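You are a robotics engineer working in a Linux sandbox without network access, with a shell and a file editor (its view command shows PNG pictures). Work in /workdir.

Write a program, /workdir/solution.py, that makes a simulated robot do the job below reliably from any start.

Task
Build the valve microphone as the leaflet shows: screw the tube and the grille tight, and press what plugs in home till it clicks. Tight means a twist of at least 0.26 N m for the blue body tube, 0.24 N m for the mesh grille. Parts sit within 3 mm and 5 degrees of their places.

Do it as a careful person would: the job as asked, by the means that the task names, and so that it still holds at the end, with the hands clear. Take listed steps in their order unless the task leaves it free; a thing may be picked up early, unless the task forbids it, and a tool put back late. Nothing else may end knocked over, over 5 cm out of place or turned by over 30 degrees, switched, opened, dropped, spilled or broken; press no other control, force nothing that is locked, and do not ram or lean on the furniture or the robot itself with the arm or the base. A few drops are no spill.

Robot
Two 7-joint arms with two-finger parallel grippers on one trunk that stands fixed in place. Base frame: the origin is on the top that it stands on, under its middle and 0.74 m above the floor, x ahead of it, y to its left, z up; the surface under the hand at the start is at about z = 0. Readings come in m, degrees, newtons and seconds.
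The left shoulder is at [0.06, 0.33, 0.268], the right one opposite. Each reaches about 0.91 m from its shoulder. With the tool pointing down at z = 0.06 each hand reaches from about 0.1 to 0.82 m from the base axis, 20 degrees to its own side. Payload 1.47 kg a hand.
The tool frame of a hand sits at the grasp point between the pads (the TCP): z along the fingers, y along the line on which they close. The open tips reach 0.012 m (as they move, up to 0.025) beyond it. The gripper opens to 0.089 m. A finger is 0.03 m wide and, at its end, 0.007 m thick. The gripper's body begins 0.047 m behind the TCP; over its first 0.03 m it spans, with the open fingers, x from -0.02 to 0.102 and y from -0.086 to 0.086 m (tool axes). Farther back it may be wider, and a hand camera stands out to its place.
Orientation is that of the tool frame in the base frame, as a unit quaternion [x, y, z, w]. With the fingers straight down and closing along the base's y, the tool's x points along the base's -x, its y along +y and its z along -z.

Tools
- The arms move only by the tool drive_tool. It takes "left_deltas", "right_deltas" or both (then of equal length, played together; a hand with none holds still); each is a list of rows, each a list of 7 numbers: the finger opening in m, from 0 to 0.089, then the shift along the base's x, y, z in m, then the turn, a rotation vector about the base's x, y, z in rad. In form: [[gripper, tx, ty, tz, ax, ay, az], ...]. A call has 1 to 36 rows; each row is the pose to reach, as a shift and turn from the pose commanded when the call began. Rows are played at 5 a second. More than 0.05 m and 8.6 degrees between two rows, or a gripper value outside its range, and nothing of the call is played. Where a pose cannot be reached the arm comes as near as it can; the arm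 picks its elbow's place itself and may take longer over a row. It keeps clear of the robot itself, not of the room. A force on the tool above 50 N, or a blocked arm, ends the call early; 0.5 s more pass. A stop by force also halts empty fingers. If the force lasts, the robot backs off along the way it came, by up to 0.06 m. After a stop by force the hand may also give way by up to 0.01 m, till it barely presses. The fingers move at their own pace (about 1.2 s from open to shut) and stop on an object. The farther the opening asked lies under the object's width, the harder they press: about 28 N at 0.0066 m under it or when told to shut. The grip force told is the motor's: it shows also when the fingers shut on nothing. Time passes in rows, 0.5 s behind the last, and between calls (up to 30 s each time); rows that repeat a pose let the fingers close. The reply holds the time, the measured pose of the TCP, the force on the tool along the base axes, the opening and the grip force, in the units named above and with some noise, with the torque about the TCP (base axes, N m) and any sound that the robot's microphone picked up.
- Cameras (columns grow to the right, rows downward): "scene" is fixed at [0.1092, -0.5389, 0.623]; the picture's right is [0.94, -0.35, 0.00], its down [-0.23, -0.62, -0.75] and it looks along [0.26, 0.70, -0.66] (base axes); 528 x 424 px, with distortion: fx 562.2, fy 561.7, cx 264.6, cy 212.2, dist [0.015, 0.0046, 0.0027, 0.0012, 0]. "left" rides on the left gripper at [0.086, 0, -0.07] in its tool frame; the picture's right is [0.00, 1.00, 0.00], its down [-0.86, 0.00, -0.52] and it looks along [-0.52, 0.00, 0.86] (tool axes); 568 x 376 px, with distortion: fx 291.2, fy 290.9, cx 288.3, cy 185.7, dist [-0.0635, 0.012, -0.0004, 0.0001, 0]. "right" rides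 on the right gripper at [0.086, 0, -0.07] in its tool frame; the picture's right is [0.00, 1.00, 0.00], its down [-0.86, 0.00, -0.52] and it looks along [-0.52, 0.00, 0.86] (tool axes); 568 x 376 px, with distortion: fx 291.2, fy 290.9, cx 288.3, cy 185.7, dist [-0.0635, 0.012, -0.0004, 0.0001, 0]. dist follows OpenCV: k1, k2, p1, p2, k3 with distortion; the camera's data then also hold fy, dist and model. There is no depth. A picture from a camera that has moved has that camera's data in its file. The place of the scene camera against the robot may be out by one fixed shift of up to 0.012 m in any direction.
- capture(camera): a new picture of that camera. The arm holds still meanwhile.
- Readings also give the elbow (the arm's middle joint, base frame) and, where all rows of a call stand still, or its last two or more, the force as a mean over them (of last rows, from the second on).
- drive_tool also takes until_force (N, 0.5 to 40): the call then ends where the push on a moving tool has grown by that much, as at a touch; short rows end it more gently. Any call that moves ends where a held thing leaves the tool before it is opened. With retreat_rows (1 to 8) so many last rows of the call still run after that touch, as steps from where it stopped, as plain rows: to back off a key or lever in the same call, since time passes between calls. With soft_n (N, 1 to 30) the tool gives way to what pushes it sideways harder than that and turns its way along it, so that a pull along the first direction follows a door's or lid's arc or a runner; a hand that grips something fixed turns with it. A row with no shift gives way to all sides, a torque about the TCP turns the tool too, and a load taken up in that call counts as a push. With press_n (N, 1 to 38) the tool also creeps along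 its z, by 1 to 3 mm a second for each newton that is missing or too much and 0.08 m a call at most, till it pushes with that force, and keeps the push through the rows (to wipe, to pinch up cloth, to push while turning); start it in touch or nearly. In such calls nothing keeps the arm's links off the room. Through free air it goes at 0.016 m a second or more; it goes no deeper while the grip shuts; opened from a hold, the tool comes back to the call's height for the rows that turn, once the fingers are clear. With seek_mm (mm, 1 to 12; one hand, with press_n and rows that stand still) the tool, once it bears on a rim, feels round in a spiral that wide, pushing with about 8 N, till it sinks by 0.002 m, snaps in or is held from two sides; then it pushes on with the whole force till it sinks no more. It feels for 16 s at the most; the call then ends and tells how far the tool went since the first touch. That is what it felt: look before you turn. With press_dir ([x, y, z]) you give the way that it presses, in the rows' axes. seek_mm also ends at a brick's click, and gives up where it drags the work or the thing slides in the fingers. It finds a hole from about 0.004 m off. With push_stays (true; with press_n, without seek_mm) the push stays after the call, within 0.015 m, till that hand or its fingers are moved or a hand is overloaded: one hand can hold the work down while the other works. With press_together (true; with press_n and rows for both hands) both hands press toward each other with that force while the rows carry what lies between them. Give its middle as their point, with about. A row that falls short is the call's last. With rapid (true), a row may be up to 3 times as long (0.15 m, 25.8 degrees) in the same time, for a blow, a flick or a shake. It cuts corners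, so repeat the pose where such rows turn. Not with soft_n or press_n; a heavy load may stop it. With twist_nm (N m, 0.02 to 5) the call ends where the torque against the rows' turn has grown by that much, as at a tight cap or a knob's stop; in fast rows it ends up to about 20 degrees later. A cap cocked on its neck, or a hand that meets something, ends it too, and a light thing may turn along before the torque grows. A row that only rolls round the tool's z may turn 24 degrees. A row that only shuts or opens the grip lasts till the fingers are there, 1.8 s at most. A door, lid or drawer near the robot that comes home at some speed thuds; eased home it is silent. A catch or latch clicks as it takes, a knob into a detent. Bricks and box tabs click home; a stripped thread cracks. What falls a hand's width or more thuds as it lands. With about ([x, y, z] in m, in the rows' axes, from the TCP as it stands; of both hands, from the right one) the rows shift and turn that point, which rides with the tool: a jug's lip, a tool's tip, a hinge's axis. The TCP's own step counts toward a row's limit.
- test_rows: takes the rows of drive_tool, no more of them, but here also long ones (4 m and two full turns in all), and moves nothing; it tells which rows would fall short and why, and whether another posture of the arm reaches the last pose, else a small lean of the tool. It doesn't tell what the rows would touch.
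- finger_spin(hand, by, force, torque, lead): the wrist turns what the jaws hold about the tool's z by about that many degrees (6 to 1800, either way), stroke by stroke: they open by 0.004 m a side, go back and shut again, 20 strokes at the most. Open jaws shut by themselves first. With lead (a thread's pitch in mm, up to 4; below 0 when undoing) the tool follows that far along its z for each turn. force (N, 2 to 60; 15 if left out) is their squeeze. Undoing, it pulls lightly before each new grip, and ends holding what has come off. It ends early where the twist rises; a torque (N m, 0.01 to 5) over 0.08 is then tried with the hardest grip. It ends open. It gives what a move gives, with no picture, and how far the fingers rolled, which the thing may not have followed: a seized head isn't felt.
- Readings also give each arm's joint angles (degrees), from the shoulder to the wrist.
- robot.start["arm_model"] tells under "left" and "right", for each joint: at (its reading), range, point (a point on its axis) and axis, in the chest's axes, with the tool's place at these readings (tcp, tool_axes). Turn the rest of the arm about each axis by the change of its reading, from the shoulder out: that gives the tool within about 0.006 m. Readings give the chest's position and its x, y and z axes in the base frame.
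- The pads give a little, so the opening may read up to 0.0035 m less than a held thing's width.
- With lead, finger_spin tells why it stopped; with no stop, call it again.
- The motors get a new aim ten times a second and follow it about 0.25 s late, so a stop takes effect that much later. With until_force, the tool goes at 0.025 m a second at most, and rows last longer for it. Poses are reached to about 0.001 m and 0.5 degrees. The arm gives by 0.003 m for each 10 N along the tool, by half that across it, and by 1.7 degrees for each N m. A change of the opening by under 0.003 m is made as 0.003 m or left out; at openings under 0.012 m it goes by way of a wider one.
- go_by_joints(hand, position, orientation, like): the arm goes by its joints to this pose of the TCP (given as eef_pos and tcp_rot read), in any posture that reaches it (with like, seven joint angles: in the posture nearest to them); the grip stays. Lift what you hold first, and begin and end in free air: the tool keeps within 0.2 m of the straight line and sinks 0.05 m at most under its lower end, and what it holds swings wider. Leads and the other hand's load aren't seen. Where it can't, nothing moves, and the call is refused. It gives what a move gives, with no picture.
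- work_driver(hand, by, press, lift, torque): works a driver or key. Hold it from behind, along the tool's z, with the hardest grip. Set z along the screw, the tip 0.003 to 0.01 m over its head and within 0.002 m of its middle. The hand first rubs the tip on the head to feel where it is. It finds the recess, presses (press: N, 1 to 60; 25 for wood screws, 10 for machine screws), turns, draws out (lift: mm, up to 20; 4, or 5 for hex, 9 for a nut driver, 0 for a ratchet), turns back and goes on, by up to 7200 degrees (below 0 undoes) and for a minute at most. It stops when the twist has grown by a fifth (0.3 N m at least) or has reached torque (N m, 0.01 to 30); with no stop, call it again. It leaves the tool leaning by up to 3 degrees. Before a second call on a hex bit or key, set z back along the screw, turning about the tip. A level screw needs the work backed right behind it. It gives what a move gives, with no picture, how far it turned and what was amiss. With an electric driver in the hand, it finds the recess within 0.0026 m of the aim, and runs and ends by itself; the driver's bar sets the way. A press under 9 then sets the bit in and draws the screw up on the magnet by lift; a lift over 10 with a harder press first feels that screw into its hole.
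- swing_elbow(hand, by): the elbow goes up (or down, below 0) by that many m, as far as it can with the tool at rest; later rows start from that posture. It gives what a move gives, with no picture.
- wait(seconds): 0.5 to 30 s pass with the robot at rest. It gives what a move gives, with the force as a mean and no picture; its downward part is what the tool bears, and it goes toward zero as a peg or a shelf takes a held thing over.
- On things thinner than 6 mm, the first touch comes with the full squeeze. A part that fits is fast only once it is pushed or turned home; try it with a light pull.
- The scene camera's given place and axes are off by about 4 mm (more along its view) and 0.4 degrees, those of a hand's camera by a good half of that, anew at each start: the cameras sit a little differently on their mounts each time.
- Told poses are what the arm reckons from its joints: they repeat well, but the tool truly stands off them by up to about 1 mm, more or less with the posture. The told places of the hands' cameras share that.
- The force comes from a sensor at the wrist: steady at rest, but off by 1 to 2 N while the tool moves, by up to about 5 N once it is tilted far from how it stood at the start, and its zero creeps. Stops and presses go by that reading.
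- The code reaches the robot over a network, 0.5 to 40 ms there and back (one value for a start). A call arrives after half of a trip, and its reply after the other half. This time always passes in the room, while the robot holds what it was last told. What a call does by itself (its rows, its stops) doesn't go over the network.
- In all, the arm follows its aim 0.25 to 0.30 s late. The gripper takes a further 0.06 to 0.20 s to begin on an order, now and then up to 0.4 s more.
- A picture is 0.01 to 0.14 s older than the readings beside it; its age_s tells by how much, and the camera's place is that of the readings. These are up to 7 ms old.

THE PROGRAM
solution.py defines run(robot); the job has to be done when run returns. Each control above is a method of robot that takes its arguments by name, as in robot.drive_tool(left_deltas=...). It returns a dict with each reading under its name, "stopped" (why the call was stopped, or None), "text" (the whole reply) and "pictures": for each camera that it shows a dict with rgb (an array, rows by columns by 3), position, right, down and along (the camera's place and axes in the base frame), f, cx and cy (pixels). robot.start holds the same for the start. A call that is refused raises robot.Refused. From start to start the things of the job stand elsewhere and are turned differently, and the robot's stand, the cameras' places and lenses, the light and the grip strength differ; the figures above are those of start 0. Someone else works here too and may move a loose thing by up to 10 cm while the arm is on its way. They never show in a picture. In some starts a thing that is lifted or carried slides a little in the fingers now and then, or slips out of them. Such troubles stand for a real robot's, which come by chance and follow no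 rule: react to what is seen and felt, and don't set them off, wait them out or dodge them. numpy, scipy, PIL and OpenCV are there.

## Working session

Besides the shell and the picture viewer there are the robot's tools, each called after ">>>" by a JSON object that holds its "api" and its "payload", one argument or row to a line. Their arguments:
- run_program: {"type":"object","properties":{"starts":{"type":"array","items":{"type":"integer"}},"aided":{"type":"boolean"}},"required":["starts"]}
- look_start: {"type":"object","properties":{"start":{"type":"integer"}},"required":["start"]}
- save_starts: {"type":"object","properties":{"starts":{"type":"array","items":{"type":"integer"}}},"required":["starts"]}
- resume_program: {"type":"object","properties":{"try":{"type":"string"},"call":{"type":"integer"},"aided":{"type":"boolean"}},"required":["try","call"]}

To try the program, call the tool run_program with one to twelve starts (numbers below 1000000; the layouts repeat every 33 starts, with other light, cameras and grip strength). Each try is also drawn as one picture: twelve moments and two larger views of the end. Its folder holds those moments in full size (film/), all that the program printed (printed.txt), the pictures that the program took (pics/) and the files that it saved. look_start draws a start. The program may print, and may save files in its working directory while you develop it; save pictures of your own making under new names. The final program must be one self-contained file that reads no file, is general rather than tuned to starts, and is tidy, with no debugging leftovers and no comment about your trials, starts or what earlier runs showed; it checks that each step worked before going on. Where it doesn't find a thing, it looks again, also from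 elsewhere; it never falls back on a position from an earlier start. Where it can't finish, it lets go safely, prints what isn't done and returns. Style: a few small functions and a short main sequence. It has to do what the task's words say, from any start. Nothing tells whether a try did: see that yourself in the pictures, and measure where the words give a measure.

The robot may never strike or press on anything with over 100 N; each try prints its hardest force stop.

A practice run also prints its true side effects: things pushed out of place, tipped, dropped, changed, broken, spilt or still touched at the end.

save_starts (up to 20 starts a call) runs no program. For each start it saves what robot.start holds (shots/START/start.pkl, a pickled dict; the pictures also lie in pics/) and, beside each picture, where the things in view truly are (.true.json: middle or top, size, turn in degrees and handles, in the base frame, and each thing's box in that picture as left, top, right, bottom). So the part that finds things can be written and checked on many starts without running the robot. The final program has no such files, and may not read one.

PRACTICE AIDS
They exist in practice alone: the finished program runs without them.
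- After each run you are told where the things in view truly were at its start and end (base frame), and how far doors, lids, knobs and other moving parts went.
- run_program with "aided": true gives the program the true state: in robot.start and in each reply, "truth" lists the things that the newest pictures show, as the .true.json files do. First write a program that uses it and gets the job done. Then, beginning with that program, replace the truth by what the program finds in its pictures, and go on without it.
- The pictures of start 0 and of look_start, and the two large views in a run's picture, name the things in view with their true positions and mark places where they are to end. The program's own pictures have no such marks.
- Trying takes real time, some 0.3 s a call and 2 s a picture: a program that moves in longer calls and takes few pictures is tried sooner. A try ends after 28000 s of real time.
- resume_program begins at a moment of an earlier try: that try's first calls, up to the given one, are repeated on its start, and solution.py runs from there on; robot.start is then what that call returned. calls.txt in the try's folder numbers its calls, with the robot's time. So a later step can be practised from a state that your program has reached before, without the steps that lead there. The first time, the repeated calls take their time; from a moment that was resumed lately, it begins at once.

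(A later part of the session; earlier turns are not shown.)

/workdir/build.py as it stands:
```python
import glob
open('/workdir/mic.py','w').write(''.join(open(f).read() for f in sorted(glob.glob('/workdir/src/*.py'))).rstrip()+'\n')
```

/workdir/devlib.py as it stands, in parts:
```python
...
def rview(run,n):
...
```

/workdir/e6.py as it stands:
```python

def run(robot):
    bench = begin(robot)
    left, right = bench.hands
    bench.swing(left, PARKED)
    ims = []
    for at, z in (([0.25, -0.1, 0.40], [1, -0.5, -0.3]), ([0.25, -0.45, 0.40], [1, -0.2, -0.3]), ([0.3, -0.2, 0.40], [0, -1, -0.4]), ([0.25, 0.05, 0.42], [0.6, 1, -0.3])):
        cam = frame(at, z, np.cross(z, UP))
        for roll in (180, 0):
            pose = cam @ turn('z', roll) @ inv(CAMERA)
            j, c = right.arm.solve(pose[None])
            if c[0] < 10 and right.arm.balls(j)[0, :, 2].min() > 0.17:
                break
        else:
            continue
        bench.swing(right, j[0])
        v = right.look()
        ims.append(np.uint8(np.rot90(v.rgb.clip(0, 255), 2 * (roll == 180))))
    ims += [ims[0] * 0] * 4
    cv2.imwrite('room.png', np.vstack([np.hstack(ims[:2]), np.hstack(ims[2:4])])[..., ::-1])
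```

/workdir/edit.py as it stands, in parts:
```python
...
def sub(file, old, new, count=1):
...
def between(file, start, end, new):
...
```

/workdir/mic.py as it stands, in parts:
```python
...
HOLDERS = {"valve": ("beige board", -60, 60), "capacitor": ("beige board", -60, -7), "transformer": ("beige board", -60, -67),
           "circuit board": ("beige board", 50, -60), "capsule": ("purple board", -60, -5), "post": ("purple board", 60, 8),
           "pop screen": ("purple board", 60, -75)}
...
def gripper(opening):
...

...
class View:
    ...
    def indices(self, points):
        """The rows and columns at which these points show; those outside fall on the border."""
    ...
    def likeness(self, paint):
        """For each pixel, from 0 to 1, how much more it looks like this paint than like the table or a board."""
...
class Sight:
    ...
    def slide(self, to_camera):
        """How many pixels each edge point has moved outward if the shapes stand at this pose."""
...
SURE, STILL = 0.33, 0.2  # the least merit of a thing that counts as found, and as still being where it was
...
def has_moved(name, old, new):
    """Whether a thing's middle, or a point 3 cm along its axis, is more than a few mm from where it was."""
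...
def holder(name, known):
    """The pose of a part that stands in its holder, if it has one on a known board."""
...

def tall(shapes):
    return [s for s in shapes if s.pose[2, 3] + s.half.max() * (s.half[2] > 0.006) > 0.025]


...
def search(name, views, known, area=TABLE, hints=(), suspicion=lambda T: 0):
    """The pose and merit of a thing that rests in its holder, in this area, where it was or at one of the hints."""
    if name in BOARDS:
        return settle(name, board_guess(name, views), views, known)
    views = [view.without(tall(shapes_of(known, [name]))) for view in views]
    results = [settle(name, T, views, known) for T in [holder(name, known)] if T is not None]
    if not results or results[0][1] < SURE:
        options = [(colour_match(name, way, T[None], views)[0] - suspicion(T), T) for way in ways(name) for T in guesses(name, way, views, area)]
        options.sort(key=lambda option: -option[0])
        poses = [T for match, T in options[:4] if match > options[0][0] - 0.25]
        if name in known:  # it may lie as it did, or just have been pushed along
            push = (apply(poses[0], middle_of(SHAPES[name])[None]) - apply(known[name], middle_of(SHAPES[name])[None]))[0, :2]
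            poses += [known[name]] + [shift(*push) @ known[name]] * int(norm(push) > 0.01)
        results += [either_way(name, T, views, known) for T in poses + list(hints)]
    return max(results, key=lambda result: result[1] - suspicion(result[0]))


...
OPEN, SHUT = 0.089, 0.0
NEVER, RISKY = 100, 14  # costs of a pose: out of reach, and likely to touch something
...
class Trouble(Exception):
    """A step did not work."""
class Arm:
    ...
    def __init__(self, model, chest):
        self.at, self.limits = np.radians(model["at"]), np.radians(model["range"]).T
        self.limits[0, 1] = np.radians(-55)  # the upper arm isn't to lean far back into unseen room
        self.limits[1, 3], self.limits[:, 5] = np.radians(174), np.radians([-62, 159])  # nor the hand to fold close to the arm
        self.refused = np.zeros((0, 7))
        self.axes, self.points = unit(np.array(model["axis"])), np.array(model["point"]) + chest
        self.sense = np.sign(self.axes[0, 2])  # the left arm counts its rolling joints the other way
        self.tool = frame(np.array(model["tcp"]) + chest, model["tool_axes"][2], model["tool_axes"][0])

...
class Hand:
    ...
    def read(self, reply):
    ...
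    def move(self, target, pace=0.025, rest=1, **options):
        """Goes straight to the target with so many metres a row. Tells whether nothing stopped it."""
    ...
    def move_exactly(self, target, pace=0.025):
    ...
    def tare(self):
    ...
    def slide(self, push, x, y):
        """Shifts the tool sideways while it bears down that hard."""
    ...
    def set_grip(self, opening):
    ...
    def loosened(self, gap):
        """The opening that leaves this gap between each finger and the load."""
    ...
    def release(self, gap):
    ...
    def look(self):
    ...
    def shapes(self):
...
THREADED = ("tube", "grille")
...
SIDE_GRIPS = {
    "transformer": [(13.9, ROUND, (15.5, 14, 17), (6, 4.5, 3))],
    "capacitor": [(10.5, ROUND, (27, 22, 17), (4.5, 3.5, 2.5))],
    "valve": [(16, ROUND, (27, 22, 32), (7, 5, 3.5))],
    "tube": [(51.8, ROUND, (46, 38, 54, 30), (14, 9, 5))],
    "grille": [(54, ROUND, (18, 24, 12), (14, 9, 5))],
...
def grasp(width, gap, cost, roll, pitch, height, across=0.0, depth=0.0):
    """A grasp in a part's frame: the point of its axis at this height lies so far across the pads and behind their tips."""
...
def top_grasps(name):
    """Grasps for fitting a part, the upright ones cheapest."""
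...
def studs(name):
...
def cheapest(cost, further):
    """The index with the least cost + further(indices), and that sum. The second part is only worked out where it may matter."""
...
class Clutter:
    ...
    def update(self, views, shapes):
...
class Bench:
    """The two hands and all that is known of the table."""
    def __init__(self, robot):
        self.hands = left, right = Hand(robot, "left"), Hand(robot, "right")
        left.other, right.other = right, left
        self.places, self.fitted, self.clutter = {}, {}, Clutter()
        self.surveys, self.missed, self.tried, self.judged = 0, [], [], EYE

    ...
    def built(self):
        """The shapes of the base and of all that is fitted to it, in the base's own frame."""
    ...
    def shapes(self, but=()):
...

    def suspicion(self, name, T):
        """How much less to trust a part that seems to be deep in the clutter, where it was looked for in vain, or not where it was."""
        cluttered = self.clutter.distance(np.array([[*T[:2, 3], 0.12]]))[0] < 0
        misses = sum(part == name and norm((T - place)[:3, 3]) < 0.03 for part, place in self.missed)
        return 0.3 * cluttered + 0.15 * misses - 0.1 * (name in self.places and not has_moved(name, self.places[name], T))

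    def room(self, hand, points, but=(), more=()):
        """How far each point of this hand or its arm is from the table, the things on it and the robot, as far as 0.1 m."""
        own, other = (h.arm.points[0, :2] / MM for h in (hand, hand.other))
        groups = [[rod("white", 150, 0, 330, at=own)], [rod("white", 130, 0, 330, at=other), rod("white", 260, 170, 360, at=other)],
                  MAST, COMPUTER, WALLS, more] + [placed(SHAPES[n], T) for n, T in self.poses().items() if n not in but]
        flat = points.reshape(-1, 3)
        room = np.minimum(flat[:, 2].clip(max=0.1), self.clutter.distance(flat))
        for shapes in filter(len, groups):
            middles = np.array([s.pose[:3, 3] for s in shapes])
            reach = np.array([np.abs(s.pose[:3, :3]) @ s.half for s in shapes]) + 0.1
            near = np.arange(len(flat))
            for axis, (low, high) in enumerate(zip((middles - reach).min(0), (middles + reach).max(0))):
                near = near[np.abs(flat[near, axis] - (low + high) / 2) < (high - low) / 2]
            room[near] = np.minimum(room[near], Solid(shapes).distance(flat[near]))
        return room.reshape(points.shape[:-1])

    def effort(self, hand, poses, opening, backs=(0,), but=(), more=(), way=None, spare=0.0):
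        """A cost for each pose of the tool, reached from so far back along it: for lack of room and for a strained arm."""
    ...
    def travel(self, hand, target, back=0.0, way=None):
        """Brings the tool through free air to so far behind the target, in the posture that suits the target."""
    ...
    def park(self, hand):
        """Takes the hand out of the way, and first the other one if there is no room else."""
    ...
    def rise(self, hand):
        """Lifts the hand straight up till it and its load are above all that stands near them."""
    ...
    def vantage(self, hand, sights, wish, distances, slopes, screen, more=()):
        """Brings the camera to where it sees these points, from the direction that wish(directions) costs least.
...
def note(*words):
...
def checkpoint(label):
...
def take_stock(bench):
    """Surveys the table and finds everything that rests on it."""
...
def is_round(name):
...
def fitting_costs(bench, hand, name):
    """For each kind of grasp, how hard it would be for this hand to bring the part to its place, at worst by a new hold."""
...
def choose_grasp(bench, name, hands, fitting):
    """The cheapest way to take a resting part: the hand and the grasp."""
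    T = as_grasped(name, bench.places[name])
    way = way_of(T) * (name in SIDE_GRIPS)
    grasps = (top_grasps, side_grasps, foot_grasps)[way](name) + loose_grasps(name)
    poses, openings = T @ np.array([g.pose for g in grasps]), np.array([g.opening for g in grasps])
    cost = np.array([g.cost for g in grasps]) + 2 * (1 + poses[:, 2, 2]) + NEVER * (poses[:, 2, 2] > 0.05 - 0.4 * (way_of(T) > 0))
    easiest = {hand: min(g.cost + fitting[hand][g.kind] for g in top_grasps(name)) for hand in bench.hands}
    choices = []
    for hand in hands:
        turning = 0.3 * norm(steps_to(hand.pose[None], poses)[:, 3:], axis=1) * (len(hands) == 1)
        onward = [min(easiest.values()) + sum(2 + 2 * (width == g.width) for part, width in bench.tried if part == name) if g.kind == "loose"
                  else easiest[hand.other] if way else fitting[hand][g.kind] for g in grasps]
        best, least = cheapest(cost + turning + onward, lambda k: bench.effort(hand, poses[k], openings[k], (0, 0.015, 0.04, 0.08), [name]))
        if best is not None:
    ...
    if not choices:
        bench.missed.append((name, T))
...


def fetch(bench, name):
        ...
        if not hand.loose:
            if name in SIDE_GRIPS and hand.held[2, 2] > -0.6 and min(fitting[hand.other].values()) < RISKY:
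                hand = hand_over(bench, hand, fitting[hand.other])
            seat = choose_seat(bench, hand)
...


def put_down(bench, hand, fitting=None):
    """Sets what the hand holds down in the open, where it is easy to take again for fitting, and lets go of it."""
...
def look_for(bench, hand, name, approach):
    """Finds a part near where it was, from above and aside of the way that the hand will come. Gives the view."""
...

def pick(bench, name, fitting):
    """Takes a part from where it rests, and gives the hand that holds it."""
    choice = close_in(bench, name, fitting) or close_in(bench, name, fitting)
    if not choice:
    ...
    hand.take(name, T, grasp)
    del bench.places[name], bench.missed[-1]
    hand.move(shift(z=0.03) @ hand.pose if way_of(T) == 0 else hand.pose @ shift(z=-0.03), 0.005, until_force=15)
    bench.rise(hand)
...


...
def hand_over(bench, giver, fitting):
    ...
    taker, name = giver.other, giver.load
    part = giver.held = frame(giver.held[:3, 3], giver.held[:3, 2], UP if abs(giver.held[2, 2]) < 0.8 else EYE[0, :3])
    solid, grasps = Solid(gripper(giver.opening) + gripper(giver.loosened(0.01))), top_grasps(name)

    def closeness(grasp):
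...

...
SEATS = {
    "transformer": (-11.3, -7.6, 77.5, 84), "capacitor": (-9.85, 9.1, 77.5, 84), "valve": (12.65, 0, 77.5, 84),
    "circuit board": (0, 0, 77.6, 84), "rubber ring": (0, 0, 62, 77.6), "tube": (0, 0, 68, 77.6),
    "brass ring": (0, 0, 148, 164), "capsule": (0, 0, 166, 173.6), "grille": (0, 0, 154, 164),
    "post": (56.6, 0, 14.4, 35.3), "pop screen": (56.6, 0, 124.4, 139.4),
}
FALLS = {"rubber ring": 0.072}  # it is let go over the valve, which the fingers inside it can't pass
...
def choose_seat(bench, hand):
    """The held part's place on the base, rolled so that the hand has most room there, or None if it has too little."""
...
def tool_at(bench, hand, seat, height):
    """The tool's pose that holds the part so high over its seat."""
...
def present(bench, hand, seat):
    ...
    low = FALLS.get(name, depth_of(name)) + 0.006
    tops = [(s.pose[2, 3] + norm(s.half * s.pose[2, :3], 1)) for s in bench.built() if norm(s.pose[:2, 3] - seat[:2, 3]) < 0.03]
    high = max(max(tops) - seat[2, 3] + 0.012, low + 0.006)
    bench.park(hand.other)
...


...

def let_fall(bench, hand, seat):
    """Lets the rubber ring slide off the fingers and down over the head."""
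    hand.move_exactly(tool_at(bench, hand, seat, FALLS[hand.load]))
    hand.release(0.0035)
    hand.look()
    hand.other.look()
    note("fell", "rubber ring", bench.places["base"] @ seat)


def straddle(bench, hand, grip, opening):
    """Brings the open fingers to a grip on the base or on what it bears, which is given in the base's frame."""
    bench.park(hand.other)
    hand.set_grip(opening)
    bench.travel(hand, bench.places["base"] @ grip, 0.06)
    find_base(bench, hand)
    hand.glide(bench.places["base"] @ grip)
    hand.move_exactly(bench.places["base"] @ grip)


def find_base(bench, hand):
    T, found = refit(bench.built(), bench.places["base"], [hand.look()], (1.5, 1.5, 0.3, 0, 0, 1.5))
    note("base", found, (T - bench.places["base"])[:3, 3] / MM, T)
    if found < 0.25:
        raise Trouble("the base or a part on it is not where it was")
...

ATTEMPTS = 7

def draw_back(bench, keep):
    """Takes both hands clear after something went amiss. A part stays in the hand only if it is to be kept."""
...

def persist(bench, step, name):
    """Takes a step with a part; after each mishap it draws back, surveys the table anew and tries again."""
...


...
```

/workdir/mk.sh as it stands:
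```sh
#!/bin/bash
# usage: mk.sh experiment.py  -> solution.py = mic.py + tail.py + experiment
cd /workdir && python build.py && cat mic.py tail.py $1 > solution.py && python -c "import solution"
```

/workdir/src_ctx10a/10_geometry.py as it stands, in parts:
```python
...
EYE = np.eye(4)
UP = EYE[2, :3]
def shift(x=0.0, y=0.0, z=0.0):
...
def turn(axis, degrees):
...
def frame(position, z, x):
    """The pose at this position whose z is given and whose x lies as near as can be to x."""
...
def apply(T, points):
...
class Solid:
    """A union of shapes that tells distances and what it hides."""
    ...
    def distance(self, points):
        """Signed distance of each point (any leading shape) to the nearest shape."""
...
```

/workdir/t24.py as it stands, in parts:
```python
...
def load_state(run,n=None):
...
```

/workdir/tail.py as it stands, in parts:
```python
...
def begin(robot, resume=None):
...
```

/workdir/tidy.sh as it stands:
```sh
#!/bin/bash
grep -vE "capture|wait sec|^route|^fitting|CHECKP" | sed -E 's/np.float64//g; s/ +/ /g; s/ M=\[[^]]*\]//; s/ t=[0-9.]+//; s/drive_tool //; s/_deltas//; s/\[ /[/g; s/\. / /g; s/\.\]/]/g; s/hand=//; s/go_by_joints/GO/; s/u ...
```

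View /workdir/v/a.png

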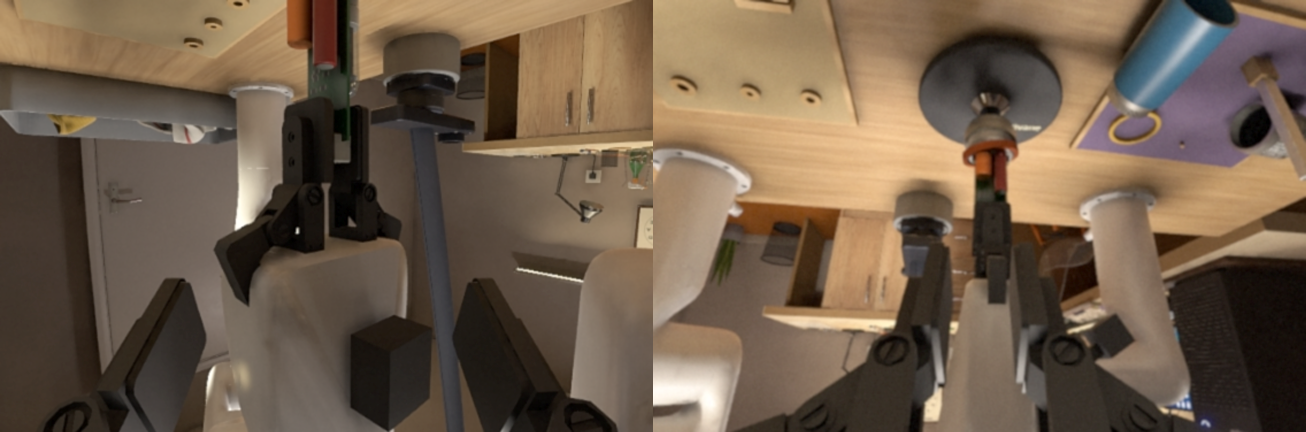

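```bash
cd /workdir && python - <<'EOF'
from edit import *
# holder suspicion
sub('40','''    if not results or results[0][1] < SURE:
''','''    if not results or results[0][1] - max(suspicion(results[0][0]), 0) < SURE:
''')
between('60','    def suspicion(self, name, T):','    def room(self','''    def misses(self, name, T):
        """How often this part was gone for in vain near this pose."""
        return sum(part == name and norm((T - place)[:3, 3]) < 0.03 for part, place in self.missed)

    def suspicion(self, name, T):
        """How much less to trust a part that seems to be deep in the clutter, back in its holder, where it was missed, or moved."""
        cluttered = self.clutter.distance(np.array([[*T[:2, 3], 0.12]]))[0] < 0
        returned = name in self.taken and name in HOLDERS and not has_moved(name, holder(name, self.places), T)
        stayed = name in self.places and not has_moved(name, self.places[name], T)
        return 0.3 * cluttered + 0.25 * returned + 0.15 * self.misses(name, T) - 0.1 * stayed

''')
sub('60','self.surveys, self.missed, self.tried, self.judged = 0, [], [], EYE','self.surveys, self.missed, self.taken, self.tried, self.judged = 0, [], set(), [], EYE')
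sub('70','''    del bench.places[name], bench.missed[-1]
''','''    bench.taken.add(name)
    del bench.places[name], bench.missed[-1]
''')
sub('50','''        self.limits[0, 1] = np.radians(-55)  # the upper arm isn't to lean far back into unseen room''','''        self.limits[:, 1] = np.radians([-55, 78])  # the upper arm isn't to lean far back into unseen room, or to hang''')
# post hand-over
sub('70','''                  else easiest[hand.other] if way else fitting[hand][g.kind] for g in grasps]''','''                  else easiest[hand.other] if way else min(fitting[hand][g.kind], easiest[hand.other] + (5 if name == "post" else NEVER))
                  for g in grasps]''')
sub('70','''            if name in SIDE_GRIPS and hand.held[2, 2] > -0.6 and min(fitting[hand.other].values()) < RISKY:
''','''            awkward = hand.held[2, 2] > -0.6 if name in SIDE_GRIPS else name == "post" and choose_seat(bench, hand) is None
            if awkward and min(fitting[hand.other].values()) < RISKY:
''')
sub('70','''    part = giver.held = frame(giver.held[:3, 3], giver.held[:3, 2], UP if abs(giver.held[2, 2]) < 0.8 else EYE[0, :3])
    solid, grasps = Solid(gripper(giver.opening) + gripper(giver.loosened(0.01))), top_grasps(name)
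''','''    if is_round(name):
        giver.held = frame(giver.held[:3, 3], giver.held[:3, 2], UP if abs(giver.held[2, 2]) < 0.8 else EYE[0, :3])
    elif inv(giver.held)[2, 3] > 0.06:  # the post is alike at both ends, so the free one serves as its top
        giver.held = giver.held @ shift(z=0.125) @ turn("x", 180)
    part, grasps = giver.held, top_grasps(name)
    solid = Solid(gripper(giver.opening) + gripper(giver.loosened(0.01)))
''')
# dragging
sub('70','''def pick(bench, name, fitting):
    """Takes a part from where it rests, and gives the hand that holds it."""
''','''def way_out(bench, name):
    """The shift by which a resting part gets farthest from the things beside it without running into one."""
    points = apply(bench.places[name], studs(name))
    beside = Solid([s for s in bench.shapes([name]) if top_of(s) > points[:, 2].min() + 0.004])
    ways = np.array([(turn("z", bearing) @ [0.045, 0, 0, 0])[:3] for bearing in range(0, 360, 20)])
    path = points + np.linspace(0, 1, 6)[:, None, None] * ways[:, None, None]
    room = np.minimum(beside.distance(path), bench.clutter.distance(path.reshape(-1, 3)).reshape(path.shape[:3])).clip(max=0.07)
    least = room.min(2)
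    return ways[np.argmax(room[:, -1].mean(1) + least[:, -1] + 10 * (least - least[:, :1].clip(max=0.005)).min(1).clip(max=0))]


def drag_out(bench, name):
    """Draws a part that the fingers don't get round into the open, with their shut tips on its top."""
    look_for(bench, min(bench.hands, key=lambda hand: norm(bench.places[name][:3, 3] - hand.arm.points[0])), name, -UP)
    points, way = apply(bench.places[name], studs(name)), way_out(bench, name)
    crests = points[[(p[2] > points[norm((points - p)[:, :2], axis=1) < 0.008, 2] - 0.001).all() for p in points]]
    off = norm((crests - points.mean(0))[:, :2], axis=1)
    tips = [grasp(0, 0, lean / 30, roll, side * lean, 0, -15 * np.sign(side * lean)) for roll, side, lean in
            product(range(0, 360, 30), (-1, 1), (0, 15, 30, 45))]
    near = np.argsort(off)[:24]
    poses = np.array([shift(*crests[k]) @ tip.pose for k in near for tip in tips])
    cost = np.array([60 * off[k] + tip.cost for k in near for tip in tips])
    choices = [(*cheapest(cost, lambda k: sum(bench.effort(hand, shift(*moved) @ poses[k], SHUT, (0.002, 0.02, 0.05), [name], way=UP)
                                              for moved in (0 * way, way))), hand) for hand in bench.hands]
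    best, _, hand = min(choices, key=lambda choice: choice[1])
    note("drag", name, way, _, hand.side, bench.places[name])
    if best is not None:
        bench.park(hand.other)
        hand.set_grip(SHUT)
        bench.travel(hand, poses[best], 0.03, UP)
        hand.tare()
        hand.move(shift(z=-0.004) @ poses[best], 0.002, until_force=3)
        start = hand.pose
        for _ in range(15):
            hand.slide(4, *way[:2] / 15 * (norm((hand.force - hand.rest)[:2]) < 9))
        bench.places[name] = shift(*(hand.pose - start)[:2, 3]) @ bench.places[name]
        bench.rise(hand)


def pick(bench, name, fitting):
    """Takes a part from where it rests, and gives the hand that holds it."""
    if bench.misses(name, bench.places[name]) >= 2 and np.ptp(apply(bench.places[name], studs(name))[:, 2]) < 0.03 + 0.03 * (name in THREADED):
        drag_out(bench, name)
''')
sub('80','''    tops = [(s.pose[2, 3] + norm(s.half * s.pose[2, :3], 1)) for s in bench.built() if norm(s.pose[:2, 3] - seat[:2, 3]) < 0.03]
''','''    tops = [top_of(s) for s in bench.built() if norm(s.pose[:2, 3] - seat[:2, 3]) < 0.03]
''')
sub('40','''def tall(shapes):''','''def top_of(shape):
    return shape.pose[2, 3] + norm(shape.half * shape.pose[2, :3], 1)


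def tall(shapes):''')
between('80','def let_fall(bench, hand, seat):','def straddle','''def let_fall(bench, hand, seat):
    """Lets the rubber ring slide off the fingers and fall round the head, where the tube will push it level."""
    name, watcher = hand.load, hand.other
    round_head = np.array([[(turn("z", bearing) @ [0.026, 0, z, 1])[:3] for z in np.arange(0, 0.022, 0.002)] for bearing in range(0, 360, 10)])
    round_head = apply(bench.places["base"] @ seat, round_head)

    def shows(view):
        return ((view.likeness("rubber") * ~view.blind)[view.indices(round_head)].max(1) > 0.5).mean() > 0.4

    hand.move_exactly(tool_at(bench, hand, seat, FALLS[name]))
    hand.release(0.0035)
    bench.fitted[name] = seat
    if not shows(watcher.look()):
        bench.rise(hand)
        bench.park(hand)
        bench.vantage(watcher, round_head[:, 5], lambda ways: 0, (0.18, 0.23), (40, 55), bench.shapes([name]))
        if not shows(watcher.look()):
            del bench.fitted[name]
            raise Trouble(f"the {name} does not show round the head")
    note("fell", "rubber ring", bench.places["base"] @ seat)


''')
between('90','def persist(bench, step, name):',None,'''def stand_clear(bench, _):
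    """Leaves both hands empty and away from the work."""
    draw_back(bench, keep=False)
    for hand in bench.hands:
        bench.park(hand)


def persist(bench, step, name):
    """Takes a step; after each mishap it draws back, surveys the table anew and tries again. Tells whether the step got done."""
    for attempt in range(ATTEMPTS):
        try:
            if attempt:
                draw_back(bench, keep=attempt % 3 > 0)
            if attempt or not bench.places:
                take_stock(bench)
            step(bench, name)
        except Trouble as trouble:
            print(f"{name}: {trouble}")
            for hand in bench.hands:
                hand.mishaps.append(hand.aim)
            note("TROUBLE", trouble)
        else:
            for hand in bench.hands:
                hand.mishaps.clear()
            return True
    return False


def run(robot):
    bench = Bench(robot)
    steps = [(step, name) for name in SEATS for step in ([fit_part, tighten] if name in THREADED else [fit_part])]
    while steps and persist(bench, *steps[0]):
        steps.pop(0)
    persist(bench, stand_clear, "hands")
    if steps:
        print("not done:", ", ".join(f"{'tightening' if step is tighten else 'fitting'} the {name}" for step, name in steps))
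''')
sub('90','ATTEMPTS = 7','ATTEMPTS = 10')
open('e6.py','w').write('''

def run(robot):
    bench = begin(robot, RESUME)
    steps = [(step, name) for name in SEATS for step in ([fit_part, tighten] if name in THREADED else [fit_part]) if name not in bench.fitted]
    try:
        while steps and (checkpoint(steps[0][1]) or persist(bench, *steps[0])):
            steps.pop(0)
        persist(bench, stand_clear, "hands")
        print('finished' if not steps else f'NOT DONE {steps[0][1]}', SPY.count, 'calls', round(time.process_time()), 's cpu')
    except Exception:
        print(traceback.format_exc()[-900:])


RESUME = None
''')
EOF
python build.py && grep -n "CHECKPOINT" runs/038_start29/log.txt | tail -4;  grep -n "CHECKPOINT" runs/038_start19/log.txt | tail -4; grep -n "def apply" -A6 src/10_geometry.py;  grep -n "def distance" -A14 src/10_geometry.py; cat t24.py
```

```text
598:== CHECKPOINT 458 held cpu=83
625:== CHECKPOINT 477 presented cpu=85
657:== CHECKPOINT 503 circuit board cpu=85
689:== CHECKPOINT 522 held cpu=87
1454:== CHECKPOINT 1080 tighten cpu=196
1472:== CHECKPOINT 1094 post cpu=196
1519:== CHECKPOINT 1127 held cpu=199
1553:== CHECKPOINT 1153 presented cpu=202
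46:def apply(T, points):
47-    return points @ np.swapaxes(T[..., :3, :3], -1, -2) + T[..., None, :3, 3]
48-
49-
50-def unit(v):
51-    return np.asarray(v) / (norm(v, axis=-1, keepdims=True) + 1e-12)
52-
87:    def distance(self, points):
88-        """Signed distance of each point (any leading shape) to the nearest shape."""
89-        flat = points.reshape(-1, 3).astype(np.float32)
90-        out = np.concatenate([self._distance(flat[i:i + 4000]) for i in range(0, max(len(flat), 1), 4000)])
91-        return out.reshape(points.shape[:-1])
92-
93-    def _distance(self, points):
94-        x, y, z = (self.axes @ points.T + self.origin).reshape(3, len(self.round), -1)
95-        radius = np.sqrt(x * x + y * y)
96-        x = np.where(self.round, radius, np.abs(x))
97-        y = np.where(self.round, 0, np.abs(y))
98-        dx, dy, dz = x - self.half[0] - self.taper * z, y - self.half[1], np.abs(z) - self.half[2]
99-        dx = np.maximum(dx, np.minimum(self.bore[0] - x, self.bore[1] - y))
100-        outside = np.sqrt(np.maximum(dx, 0) ** 2 + np.maximum(dy, 0) ** 2 + np.maximum(dz, 0) ** 2)
101-        return (outside + np.minimum(np.maximum(np.maximum(dx, dy), dz), 0)).min(0)
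from devlib import *
import sys
def load_state(run,n=None):
    fs=sorted(glob.glob(f'runs/{run}/state*.pkl'),key=lambda f:int(re.search(r'state(\d+)',f).group(1)))
    f=[f for f in fs if n is None or int(re.search(r'state(\d+)',f).group(1))<=n][-1]
    st=pickle.load(open(f,'rb'))
    class R: start=st['start']
    b=Bench(R); b.places,b.fitted,b.clutter.bare=st['places'],st['fitted'],st['bare']; b.clutter.update([],b.shapes())
    for h,d in zip(b.hands,st['hands']): h.__dict__.update(d)
    return b
if __name__=='__main__':
    b=load_state('018_start5',130); h=b.hands[1]
    q=np.radians([3,23,-4,166,-102,-69,-87])
    B=h.arm.balls(q[None])[0]; tool,P,A=h.arm.chain(q[None])
    print((P[0]*1000).round(0)); print(A[0])
    for p in B:
        d={n:Solid(placed(SHAPES[n],T)).distance(p[None])[0] for n,T in b.poses().items()}
        n=min(d,key=d.get); print((p*1000).round(0),n,round(d[n]*1000))
```

```bash
cd /workdir && export OMP_NUM_THREADS=1 OPENBLAS_NUM_THREADS=1 && sed -n '540,548p' runs/038_start29/calls.txt | cut -c1-150; cat > t96.py <<'EOF'
from t24 import *
import mic
b=load_state('038_start29',503)
d=rview('038_start29',711).d; b.places={k:v for k,v in d['places'].items() if k not in b.fitted}; b.clutter.update([],b.shapes())
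name='circuit board'; print(b.places[name][:3,3], way_out(b,name))
mic.look_for=lambda *a:None
mic.note=lambda *a:print([x for x in a if not isinstance(x,np.ndarray) or x.ndim<2])
class Stop(Exception): pass
b.park=lambda h:None
for h in b.hands: h.set_grip=lambda o:None
def trav(h,T,*a): print(h.side,T.round(3)); raise Stop
b.travel=trav
t=time.time()
try: drag_out(b,name)
except Stop: pass
print(time.time()-t)
EOF
python t96.py
```

```text
540 798.6 s go_by_joints
541 799.7 s go_by_joints
542 800.7 s go_by_joints
543 801.9 s go_by_joints
544 803.3 s go_by_joints
545 804.8 s go_by_joints
546 806.2 s go_by_joints
547 807.8 s go_by_joints
548 809.2 s go_by_joints
[ 0.48 -0.18  0.  ] [-0.04  0.    0.  ]
['drag', 'circuit board', array([-0.04,  0.  ,  0.  ]), np.float64(1.4052805904340266), 'left']
left [[-0.97  0.    0.26  0.47]
 [ 0.    1.    0.   -0.14]
 [-0.26  0.   -0.97  0.03]
 [ 0.    0.    0.    1.  ]]
6.439071416854858
```

```bash
cd /workdir && cat > e7.py <<'EOF'


def run(robot):
    bench = begin(robot, RESUME)
    for h in bench.hands:
        h.read(robot.start); h.load = None; h.grip = h.opening
    take_stock(bench)
    steps = [(fit_part, name) for name in ONLY]
    try:
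        while steps and (checkpoint(steps[0][1]) or persist(bench, *steps[0])):
            steps.pop(0)
        print('finished' if not steps else f'NOT DONE {steps[0][1]}', SPY.count, 'calls', round(time.process_time()), 's cpu')
    except Exception:
        print(traceback.format_exc()[-900:])


ATTEMPTS = 6
RESUME = '/workdir/runs/038_start29/state522.pkl'
ONLY = ['circuit board']
EOF
./mk.sh e7.py
```

```text
(no output)
```

>>> {"api": "resume_program", "payload": {
  "try": "038_start29",
  "call": 545,
  "aided": true
}}

```text
start 29: the program ran to its end; ended at 1019 s after 136 calls; force stops 0; side effects: none; picture: runs/039_start29/film.png
truly, at the start (base frame, m): microphone base middle [0.201, -0.073, 0.042], turned 3.0 degrees; rubber ring middle [0.251, 0.164, 0.013], turned -87.0 degrees; brass ring middle [0.272, -0.221, 0.01], turned 17.0 degrees; copper transformer middle [0.16, 0.056, 0.016], turned 53.0 degrees; red capacitor middle [0.334, 0.021, 0.012], turned -64.0 degrees; glass valve middle [0.2, 0.195, 0.037], turned -90.0 degrees; circuit board middle [0.379, 0.278, 0.004], turned -135.0 degrees; blue body tube middle [0.369, -0.076, 0.026], turned -159.0 degrees; gold capsule middle [0.28, -0.463, 0.015], turned 160.0 degrees; mesh grille middle [0.218, -0.399, 0.036], turned -82.0 degrees; metal post middle [0.32, -0.347, 0.072], turned -90.0 degrees; pop screen middle [0.32, -0.43, 0.062], turned -90.0 degrees; microphone leaflet middle [0.573, -0.03, 0.133], turned -89.0 degrees; purple parts board middle [0.26, -0.355, 0.017], turned -90.0 degrees; cassette case middle [0.613, -0.454, 0.026], turned -93.0 degrees; cassette case middle [0.615, -0.45, 0.009], turned -84.0 degrees
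truly, at the end (base frame, m): microphone base middle [0.201, -0.072, 0.042], turned 3.0 degrees; brass ring middle [0.272, -0.221, 0.01], turned 17.0 degrees; copper transformer middle [0.193, -0.061, 0.092], turned 159.0 degrees; red capacitor middle [0.209, -0.062, 0.099], turned 173.0 degrees; glass valve middle [0.201, -0.085, 0.105], turned -133.0 degrees; circuit board middle [0.201, -0.072, 0.125], turned 3.0 degrees; blue body tube middle [0.44, -0.054, 0.026], turned 17.0 degrees; gold capsule middle [0.28, -0.463, 0.015], turned 160.0 degrees; mesh grille middle [0.218, -0.399, 0.036], turned -8.0 degrees; metal post middle [0.32, -0.347, 0.072], turned -90.0 degrees; pop screen middle [0.32, -0.43, 0.062], turned -90.0 degrees; beige parts board middle [0.26, 0.135, 0.011], turned -90.0 degrees; yellow sock middle [0.304, 0.692, 0.026], its own corners (two of the hem, then the upper outer ends) [[0.264, 0.647, 0.005], [0.311, 0.732, 0.015], [0.292, 0.755, 0.006], [0.349, 0.734, 0.01]], the middle of its top edge [0.328, 0.658, 0.023], 28% lying open; yellow sock middle [0.303, 0.54, 0.021], its own corners (two of the hem, then the upper outer ends) [[0.236, 0.516, 0.005], [0.321, 0.505, 0.026], [0.316, 0.554, 0.006], [0.331, 0.599, 0.009]], the middle of its top edge [0.275, 0.572, 0.03], 32% lying open; grey basket middle [0.175, 0.622, 0.035], turned -90.0 degrees; purple parts board middle [0.26, -0.355, 0.017], turned -90.0 degrees
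finished 658 calls 30 s cpu
```

```bash
cd /workdir; grep -v "^ *#" runs/039_start29/log.txt | grep "circuit\|TROUBLE\|drag" | ./tidy.sh 150 | head -20; python tr.py 039_start29 22 "^drag" 1 100 | tail -3; awk '/^drag/{f=1} f' runs/039_start29/log.txt | head -32 | ./tidy.sh 120
```

```text
found circuit board 0.73 c=[460.4 -214.8 4.3] tilt=86.1 TRUE [461 -215 4] tilt=86 yaw=180.0
choices circuit board ('left', (18.74), 6.09, 'loose', 5)
looked for circuit board 0.71 c=[460 -215.7 4 ] tilt=86.0 TRUE [461 -215 4] tilt=86 yaw=180.0
choices circuit board ('left', (19.14), 6.09, 'loose', 5) ('right', (22.32), 6.09, 'loose', 5)
seen circuit board 0.68 0.74 2 c=[460 -215.5 4.2] tilt=85.9 c=[460 -215.5 4.1] tilt=86.0 TRUE [461 -215 4] tilt=86 yaw=180.0
choices circuit board ('left', (18.83), 6.09, 'loose', 5)
seen circuit board 0.62 0.72 3 c=[459.9 -215.5 4 ] tilt=85.8 c=[459.6 -215.5 4 ] tilt=85.9 TRUE [461 -215 4] tilt=86 yaw=180.0
in hand circuit board 0.59 c=[445 -217.7 30.7] tilt=87.4 c=[445.5 -217.3 29.1] tilt=85.8 0.49 TRUE [445 -218 32] tilt=88 yaw=179.0
put down circuit board 1.64 [0.35 -0.1 0.04] 0.08
choices circuit board ('left', (6.23), 2.83, (22, -75), 22) ('right', (4.11), 2.17, (22, -45), 22)
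looked for circuit board 0.82 c=[360.3 -153.6 4 ] tilt=86.2 TRUE [360 -153 4] tilt=86 yaw=179.0
choices circuit board ('left', (6.02), 2.83, (22, -75), 22) ('right', (4.09), 2.17, (22, -45), 22)
seen circuit board 0.80 0.82 2 c=[360.2 -153.6 3.9] tilt=86.0 c=[360.2 -153.6 4 ] tilt=86.0 TRUE [360 -153 4] tilt=86 yaw=179.0
choices circuit board ('right', (4.09), 2.17, (22, -45), 22)
seen circuit board 0.78 0.80 3 c=[360.1 -153.5 3.8] tilt=86.0 c=[359.9 -153.4 4 ] tilt=85.9 TRUE [360 -153 4] tilt=86 yaw=179.0
in hand circuit board 0.66 c=[359.8 -134 27 ] tilt=86.0 c=[359.4 -134.1 27.1] tilt=86.0 0.54 TRUE [360 -133 28] tilt=86 yaw=179.0
seat circuit board [0.95 5.33]
in hand circuit board 0.57 c=[200.5 -69.6 190.4] tilt=0.4 c=[200.6 -70.5 190 ] tilt=0.2 0.41 TRUE [201 -70 190] tilt=1 yaw=3.0
relate circuit board [0.65 0.52 0.55 0.51] [-0.31 -0.06 0.56] [-0.09 -0.02 -0 ] [0.11 -0.83 0.18] [0.06 0.03 -0.28] [1.07 -0.17 0.45] c=[200.6 -70.2 1
in hand circuit board 0.48 c=[201.1 -72.2 137.4] tilt=0.5 c=[201.1 -72.9 137.4] tilt=0.2 0.30 TRUE [201 -73 138] tilt=0 yaw=3.0
```

```bash
cd /workdir && cat > e8.py <<'EOF'


def run(robot):
    global choose_seat
    bench = begin(robot, RESUME)
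    take_stock(bench)
    for name in ('circuit board', 'capacitor', 'brass ring', 'capsule', 'tube'):
        try:
            if np.ptp(apply(bench.places[name], studs(name))[:, 2]) < 0.03 + 0.03 * (name in THREADED):
                drag_out(bench, name)
                h = min(bench.hands, key=lambda h: h.pose[2, 3])
                h.look()
                note('dragged', name, bench.places[name])
                look_for(bench, h, name, -UP)
        except Trouble as t:
            note('TROUBLE', t); draw_back(bench, False); take_stock(bench)
    name = 'post'
    real = choose_seat
    try:
        fitting = {hand: fitting_costs(bench, hand, name) for hand in bench.hands}
        hand = pick(bench, name, fitting)
        bench.travel(hand, shift(z=0.08) @ hand.pose)
        bench.travel(hand, shift(0.3, 0.1 * hand.sign, 0.2) @ turn('y', 50 * np.sign(hand.pose[0, 0])) @ shift(*-hand.pose[:3, 3]) @ hand.pose)
        put_down(bench, hand)
        take_stock(bench)
        calls = []
        def fake(bench, hand):
            calls.append(1)
            return None if len(calls) == 1 else real(bench, hand)
        choose_seat = fake
        bench.judged = bench.places['base']
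        print(persist(bench, fit_part, name), SPY.count)
    except Exception:
        print(traceback.format_exc()[-900:])


ATTEMPTS = 4
RESUME = None
EOF
./mk.sh e8.py
```

```text
(no output)
```

>>> {"api": "run_program", "payload": {
  "starts": [19,29,13],
  "aided": true
}}

```text
start 19: the program ran to its end; ended at 734 s after 460 calls; force stops 0; side effects: none; picture: runs/040_start19/film.png
truly, at the start (base frame, m): microphone base middle [0.245, 0.218, 0.042], turned -95.0 degrees; rubber ring middle [0.384, 0.459, 0.013], turned 24.0 degrees; brass ring middle [0.233, 0.08, 0.01], turned -154.0 degrees; copper transformer middle [0.29, 0.541, 0.012], turned 99.0 degrees; glass valve middle [0.245, 0.592, 0.008], turned 156.0 degrees; circuit board middle [0.369, 0.515, 0.013], turned 81.0 degrees; blue body tube middle [0.333, 0.065, 0.035], turned 64.0 degrees; gold capsule middle [0.32, -0.164, 0.015], turned -161.0 degrees; mesh grille middle [0.284, -0.078, 0.036], turned -91.0 degrees; metal post middle [0.37, -0.047, 0.072], turned -90.0 degrees; pop screen middle [0.37, -0.13, 0.062], turned -90.0 degrees; beige parts board middle [0.327, 0.43, 0.011], turned -86.0 degrees; purple parts board middle [0.31, -0.055, 0.017], turned -90.0 degrees; microphone leaflet middle [0.594, 0.212, 0.133], turned -79.0 degrees; teal t-shirt middle [0.614, 0.682, 0.048], its own corners (two of the hem, then the upper outer ends) [[0.52, 0.674, 0.008], [0.625, 0.701, 0.006], [0.534, 0.553, 0.016], [0.545, 0.742, 0.005]], the middle of its top edge [0.725, 0.65, 0.009], 12% lying open; yellow sock middle [0.353, 0.84, 0.021], its own corners (two of the hem, then the upper outer ends) [[0.286, 0.816, 0.005], [0.371, 0.805, 0.026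], [0.366, 0.854, 0.006], [0.381, 0.899, 0.009]], the middle of its top edge [0.325, 0.872, 0.03], 32% lying open
truly, at the end (base frame, m): microphone base middle [0.244, 0.218, 0.042], turned -95.0 degrees; rubber ring middle [0.371, 0.455, 0.013], turned 25.0 degrees; brass ring middle [0.232, 0.081, 0.01], turned -157.0 degrees; copper transformer middle [0.285, 0.537, 0.01], turned 45.0 degrees; red capacitor middle [0.199, 0.371, 0.005], turned -1.0 degrees; glass valve middle [0.245, 0.592, 0.008], turned 156.0 degrees; circuit board middle [0.381, 0.535, 0.013], turned 74.0 degrees; blue body tube middle [0.352, 0.061, 0.034], turned -18.0 degrees; gold capsule middle [0.32, -0.164, 0.015], turned -161.0 degrees; mesh grille middle [0.287, -0.078, 0.036], turned -1.0 degrees; metal post middle [0.189, 0.223, 0.077], turned -96.0 degrees; pop screen middle [0.37, -0.13, 0.062], turned -90.0 degrees; beige parts board middle [0.313, 0.424, 0.011], turned -85.0 degrees; purple parts board middle [0.31, -0.055, 0.017], turned -90.0 degrees; microphone leaflet middle [0.594, 0.212, 0.133], turned -79.0 degrees
True 460

start 29: the program ran to its end; ended at 812 s after 499 calls; force stops 0; side effects: none; picture: runs/040_start29/film.png
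truly, at the start (base frame, m): microphone base middle [0.201, -0.073, 0.042], turned 3.0 degrees; rubber ring middle [0.251, 0.164, 0.013], turned -87.0 degrees; brass ring middle [0.272, -0.221, 0.01], turned 17.0 degrees; copper transformer middle [0.16, 0.056, 0.016], turned 53.0 degrees; red capacitor middle [0.334, 0.021, 0.012], turned -64.0 degrees; glass valve middle [0.2, 0.195, 0.037], turned -90.0 degrees; circuit board middle [0.379, 0.278, 0.004], turned -135.0 degrees; blue body tube middle [0.369, -0.076, 0.026], turned -159.0 degrees; gold capsule middle [0.28, -0.463, 0.015], turned 160.0 degrees; mesh grille middle [0.218, -0.399, 0.036], turned -82.0 degrees; metal post middle [0.32, -0.347, 0.072], turned -90.0 degrees; pop screen middle [0.32, -0.43, 0.062], turned -90.0 degrees; microphone leaflet middle [0.573, -0.03, 0.133], turned -89.0 degrees; purple parts board middle [0.26, -0.355, 0.017], turned -90.0 degrees; cassette case middle [0.613, -0.454, 0.026], turned -93.0 degrees; cassette case middle [0.615, -0.45, 0.009], turned -84.0 degrees
truly, at the end (base frame, m): microphone base middle [0.201, -0.073, 0.042], turned 3.0 degrees; rubber ring middle [0.255, 0.157, 0.013], turned -90.0 degrees; brass ring middle [0.28, -0.188, 0.004], turned 19.0 degrees; copper transformer middle [0.16, 0.053, 0.016], turned 55.0 degrees; red capacitor middle [0.333, 0.011, 0.012], turned -66.0 degrees; glass valve middle [0.206, 0.19, 0.037], turned -92.0 degrees; circuit board middle [0.369, 0.312, 0.004], turned -137.0 degrees; blue body tube middle [0.374, -0.103, 0.025], turned -163.0 degrees; gold capsule middle [0.28, -0.468, 0.015], turned 155.0 degrees; mesh grille middle [0.222, -0.399, 0.036], turned 5.0 degrees; metal post middle [0.203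, -0.129, 0.077], turned -177.0 degrees; pop screen middle [0.32, -0.43, 0.062], turned -90.0 degrees; purple parts board middle [0.26, -0.355, 0.017], turned -90.0 degrees; beige parts board middle [0.263, 0.128, 0.011], turned -92.0 degrees; microphone leaflet middle [0.573, -0.03, 0.133], turned -89.0 degrees; cassette case middle [0.61, -0.61, 0.009], turned -102.0 degrees
post: the post slipped from the fingers
True 499

start 13: the program ran to its end; ended at 699 s after 437 calls; force stops 0; side effects: none; picture: runs/040_start13/film.png
truly, at the start (base frame, m): microphone base middle [0.206, -0.04, 0.042], turned -5.0 degrees; rubber ring middle [0.409, 0.3, 0.009], turned 91.0 degrees; brass ring middle [0.25, -0.176, 0.012], turned -69.0 degrees; copper transformer middle [0.285, 0.177, 0.016], turned 92.0 degrees; red capacitor middle [0.293, 0.109, 0.014], turned 47.0 degrees; glass valve middle [0.25, 0.245, 0.037], turned -90.0 degrees; circuit board middle [0.333, 0.146, 0.013], turned 8.0 degrees; blue body tube middle [0.324, -0.105, 0.026], turned -17.0 degrees; gold capsule middle [0.3, -0.479, 0.006], turned 75.0 degrees; mesh grille middle [0.314, -0.388, 0.036], turned 77.0 degrees; metal post middle [0.374, -0.298, 0.072], turned -91.0 degrees; pop screen middle [0.373, -0.381, 0.062], turned -91.0 degrees; purple parts board middle [0.314, -0.305, 0.017], turned -91.0 degrees; beige parts board middle [0.31, 0.185, 0.011], turned -90.0 degrees; microphone leaflet middle [0.595, -0.024, 0.133], turned -96.0 degrees; cassette case middle [0.663, -0.404, 0.026], turned -93.0 degrees
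truly, at the end (base frame, m): microphone base middle [0.206, -0.04, 0.042], turned -5.0 degrees; rubber ring middle [0.409, 0.3, 0.009], turned 91.0 degrees; brass ring middle [0.237, -0.172, 0.011], turned -73.0 degrees; copper transformer middle [0.285, 0.177, 0.016], turned 92.0 degrees; red capacitor middle [0.291, 0.106, 0.014], turned -131.0 degrees; glass valve middle [0.25, 0.245, 0.037], turned -90.0 degrees; circuit board middle [0.332, 0.149, 0.013], turned 8.0 degrees; blue body tube middle [0.329, -0.1, 0.025], turned -17.0 degrees; gold capsule middle [0.278, -0.516, 0.006], turned 74.0 degrees; mesh grille middle [0.31, -0.386, 0.036], turned 155.0 degrees; metal post middle [0.202, -0.096, 0.077], turned -5.0 degrees; pop screen middle [0.373, -0.381, 0.062], turned -91.0 degrees; purple parts board middle [0.314, -0.305, 0.017], turned -91.0 degrees; beige parts board middle [0.31, 0.185, 0.011], turned -90.0 degrees; microphone leaflet middle [0.595, -0.024, 0.133], turned -96.0 degrees
True 437
```

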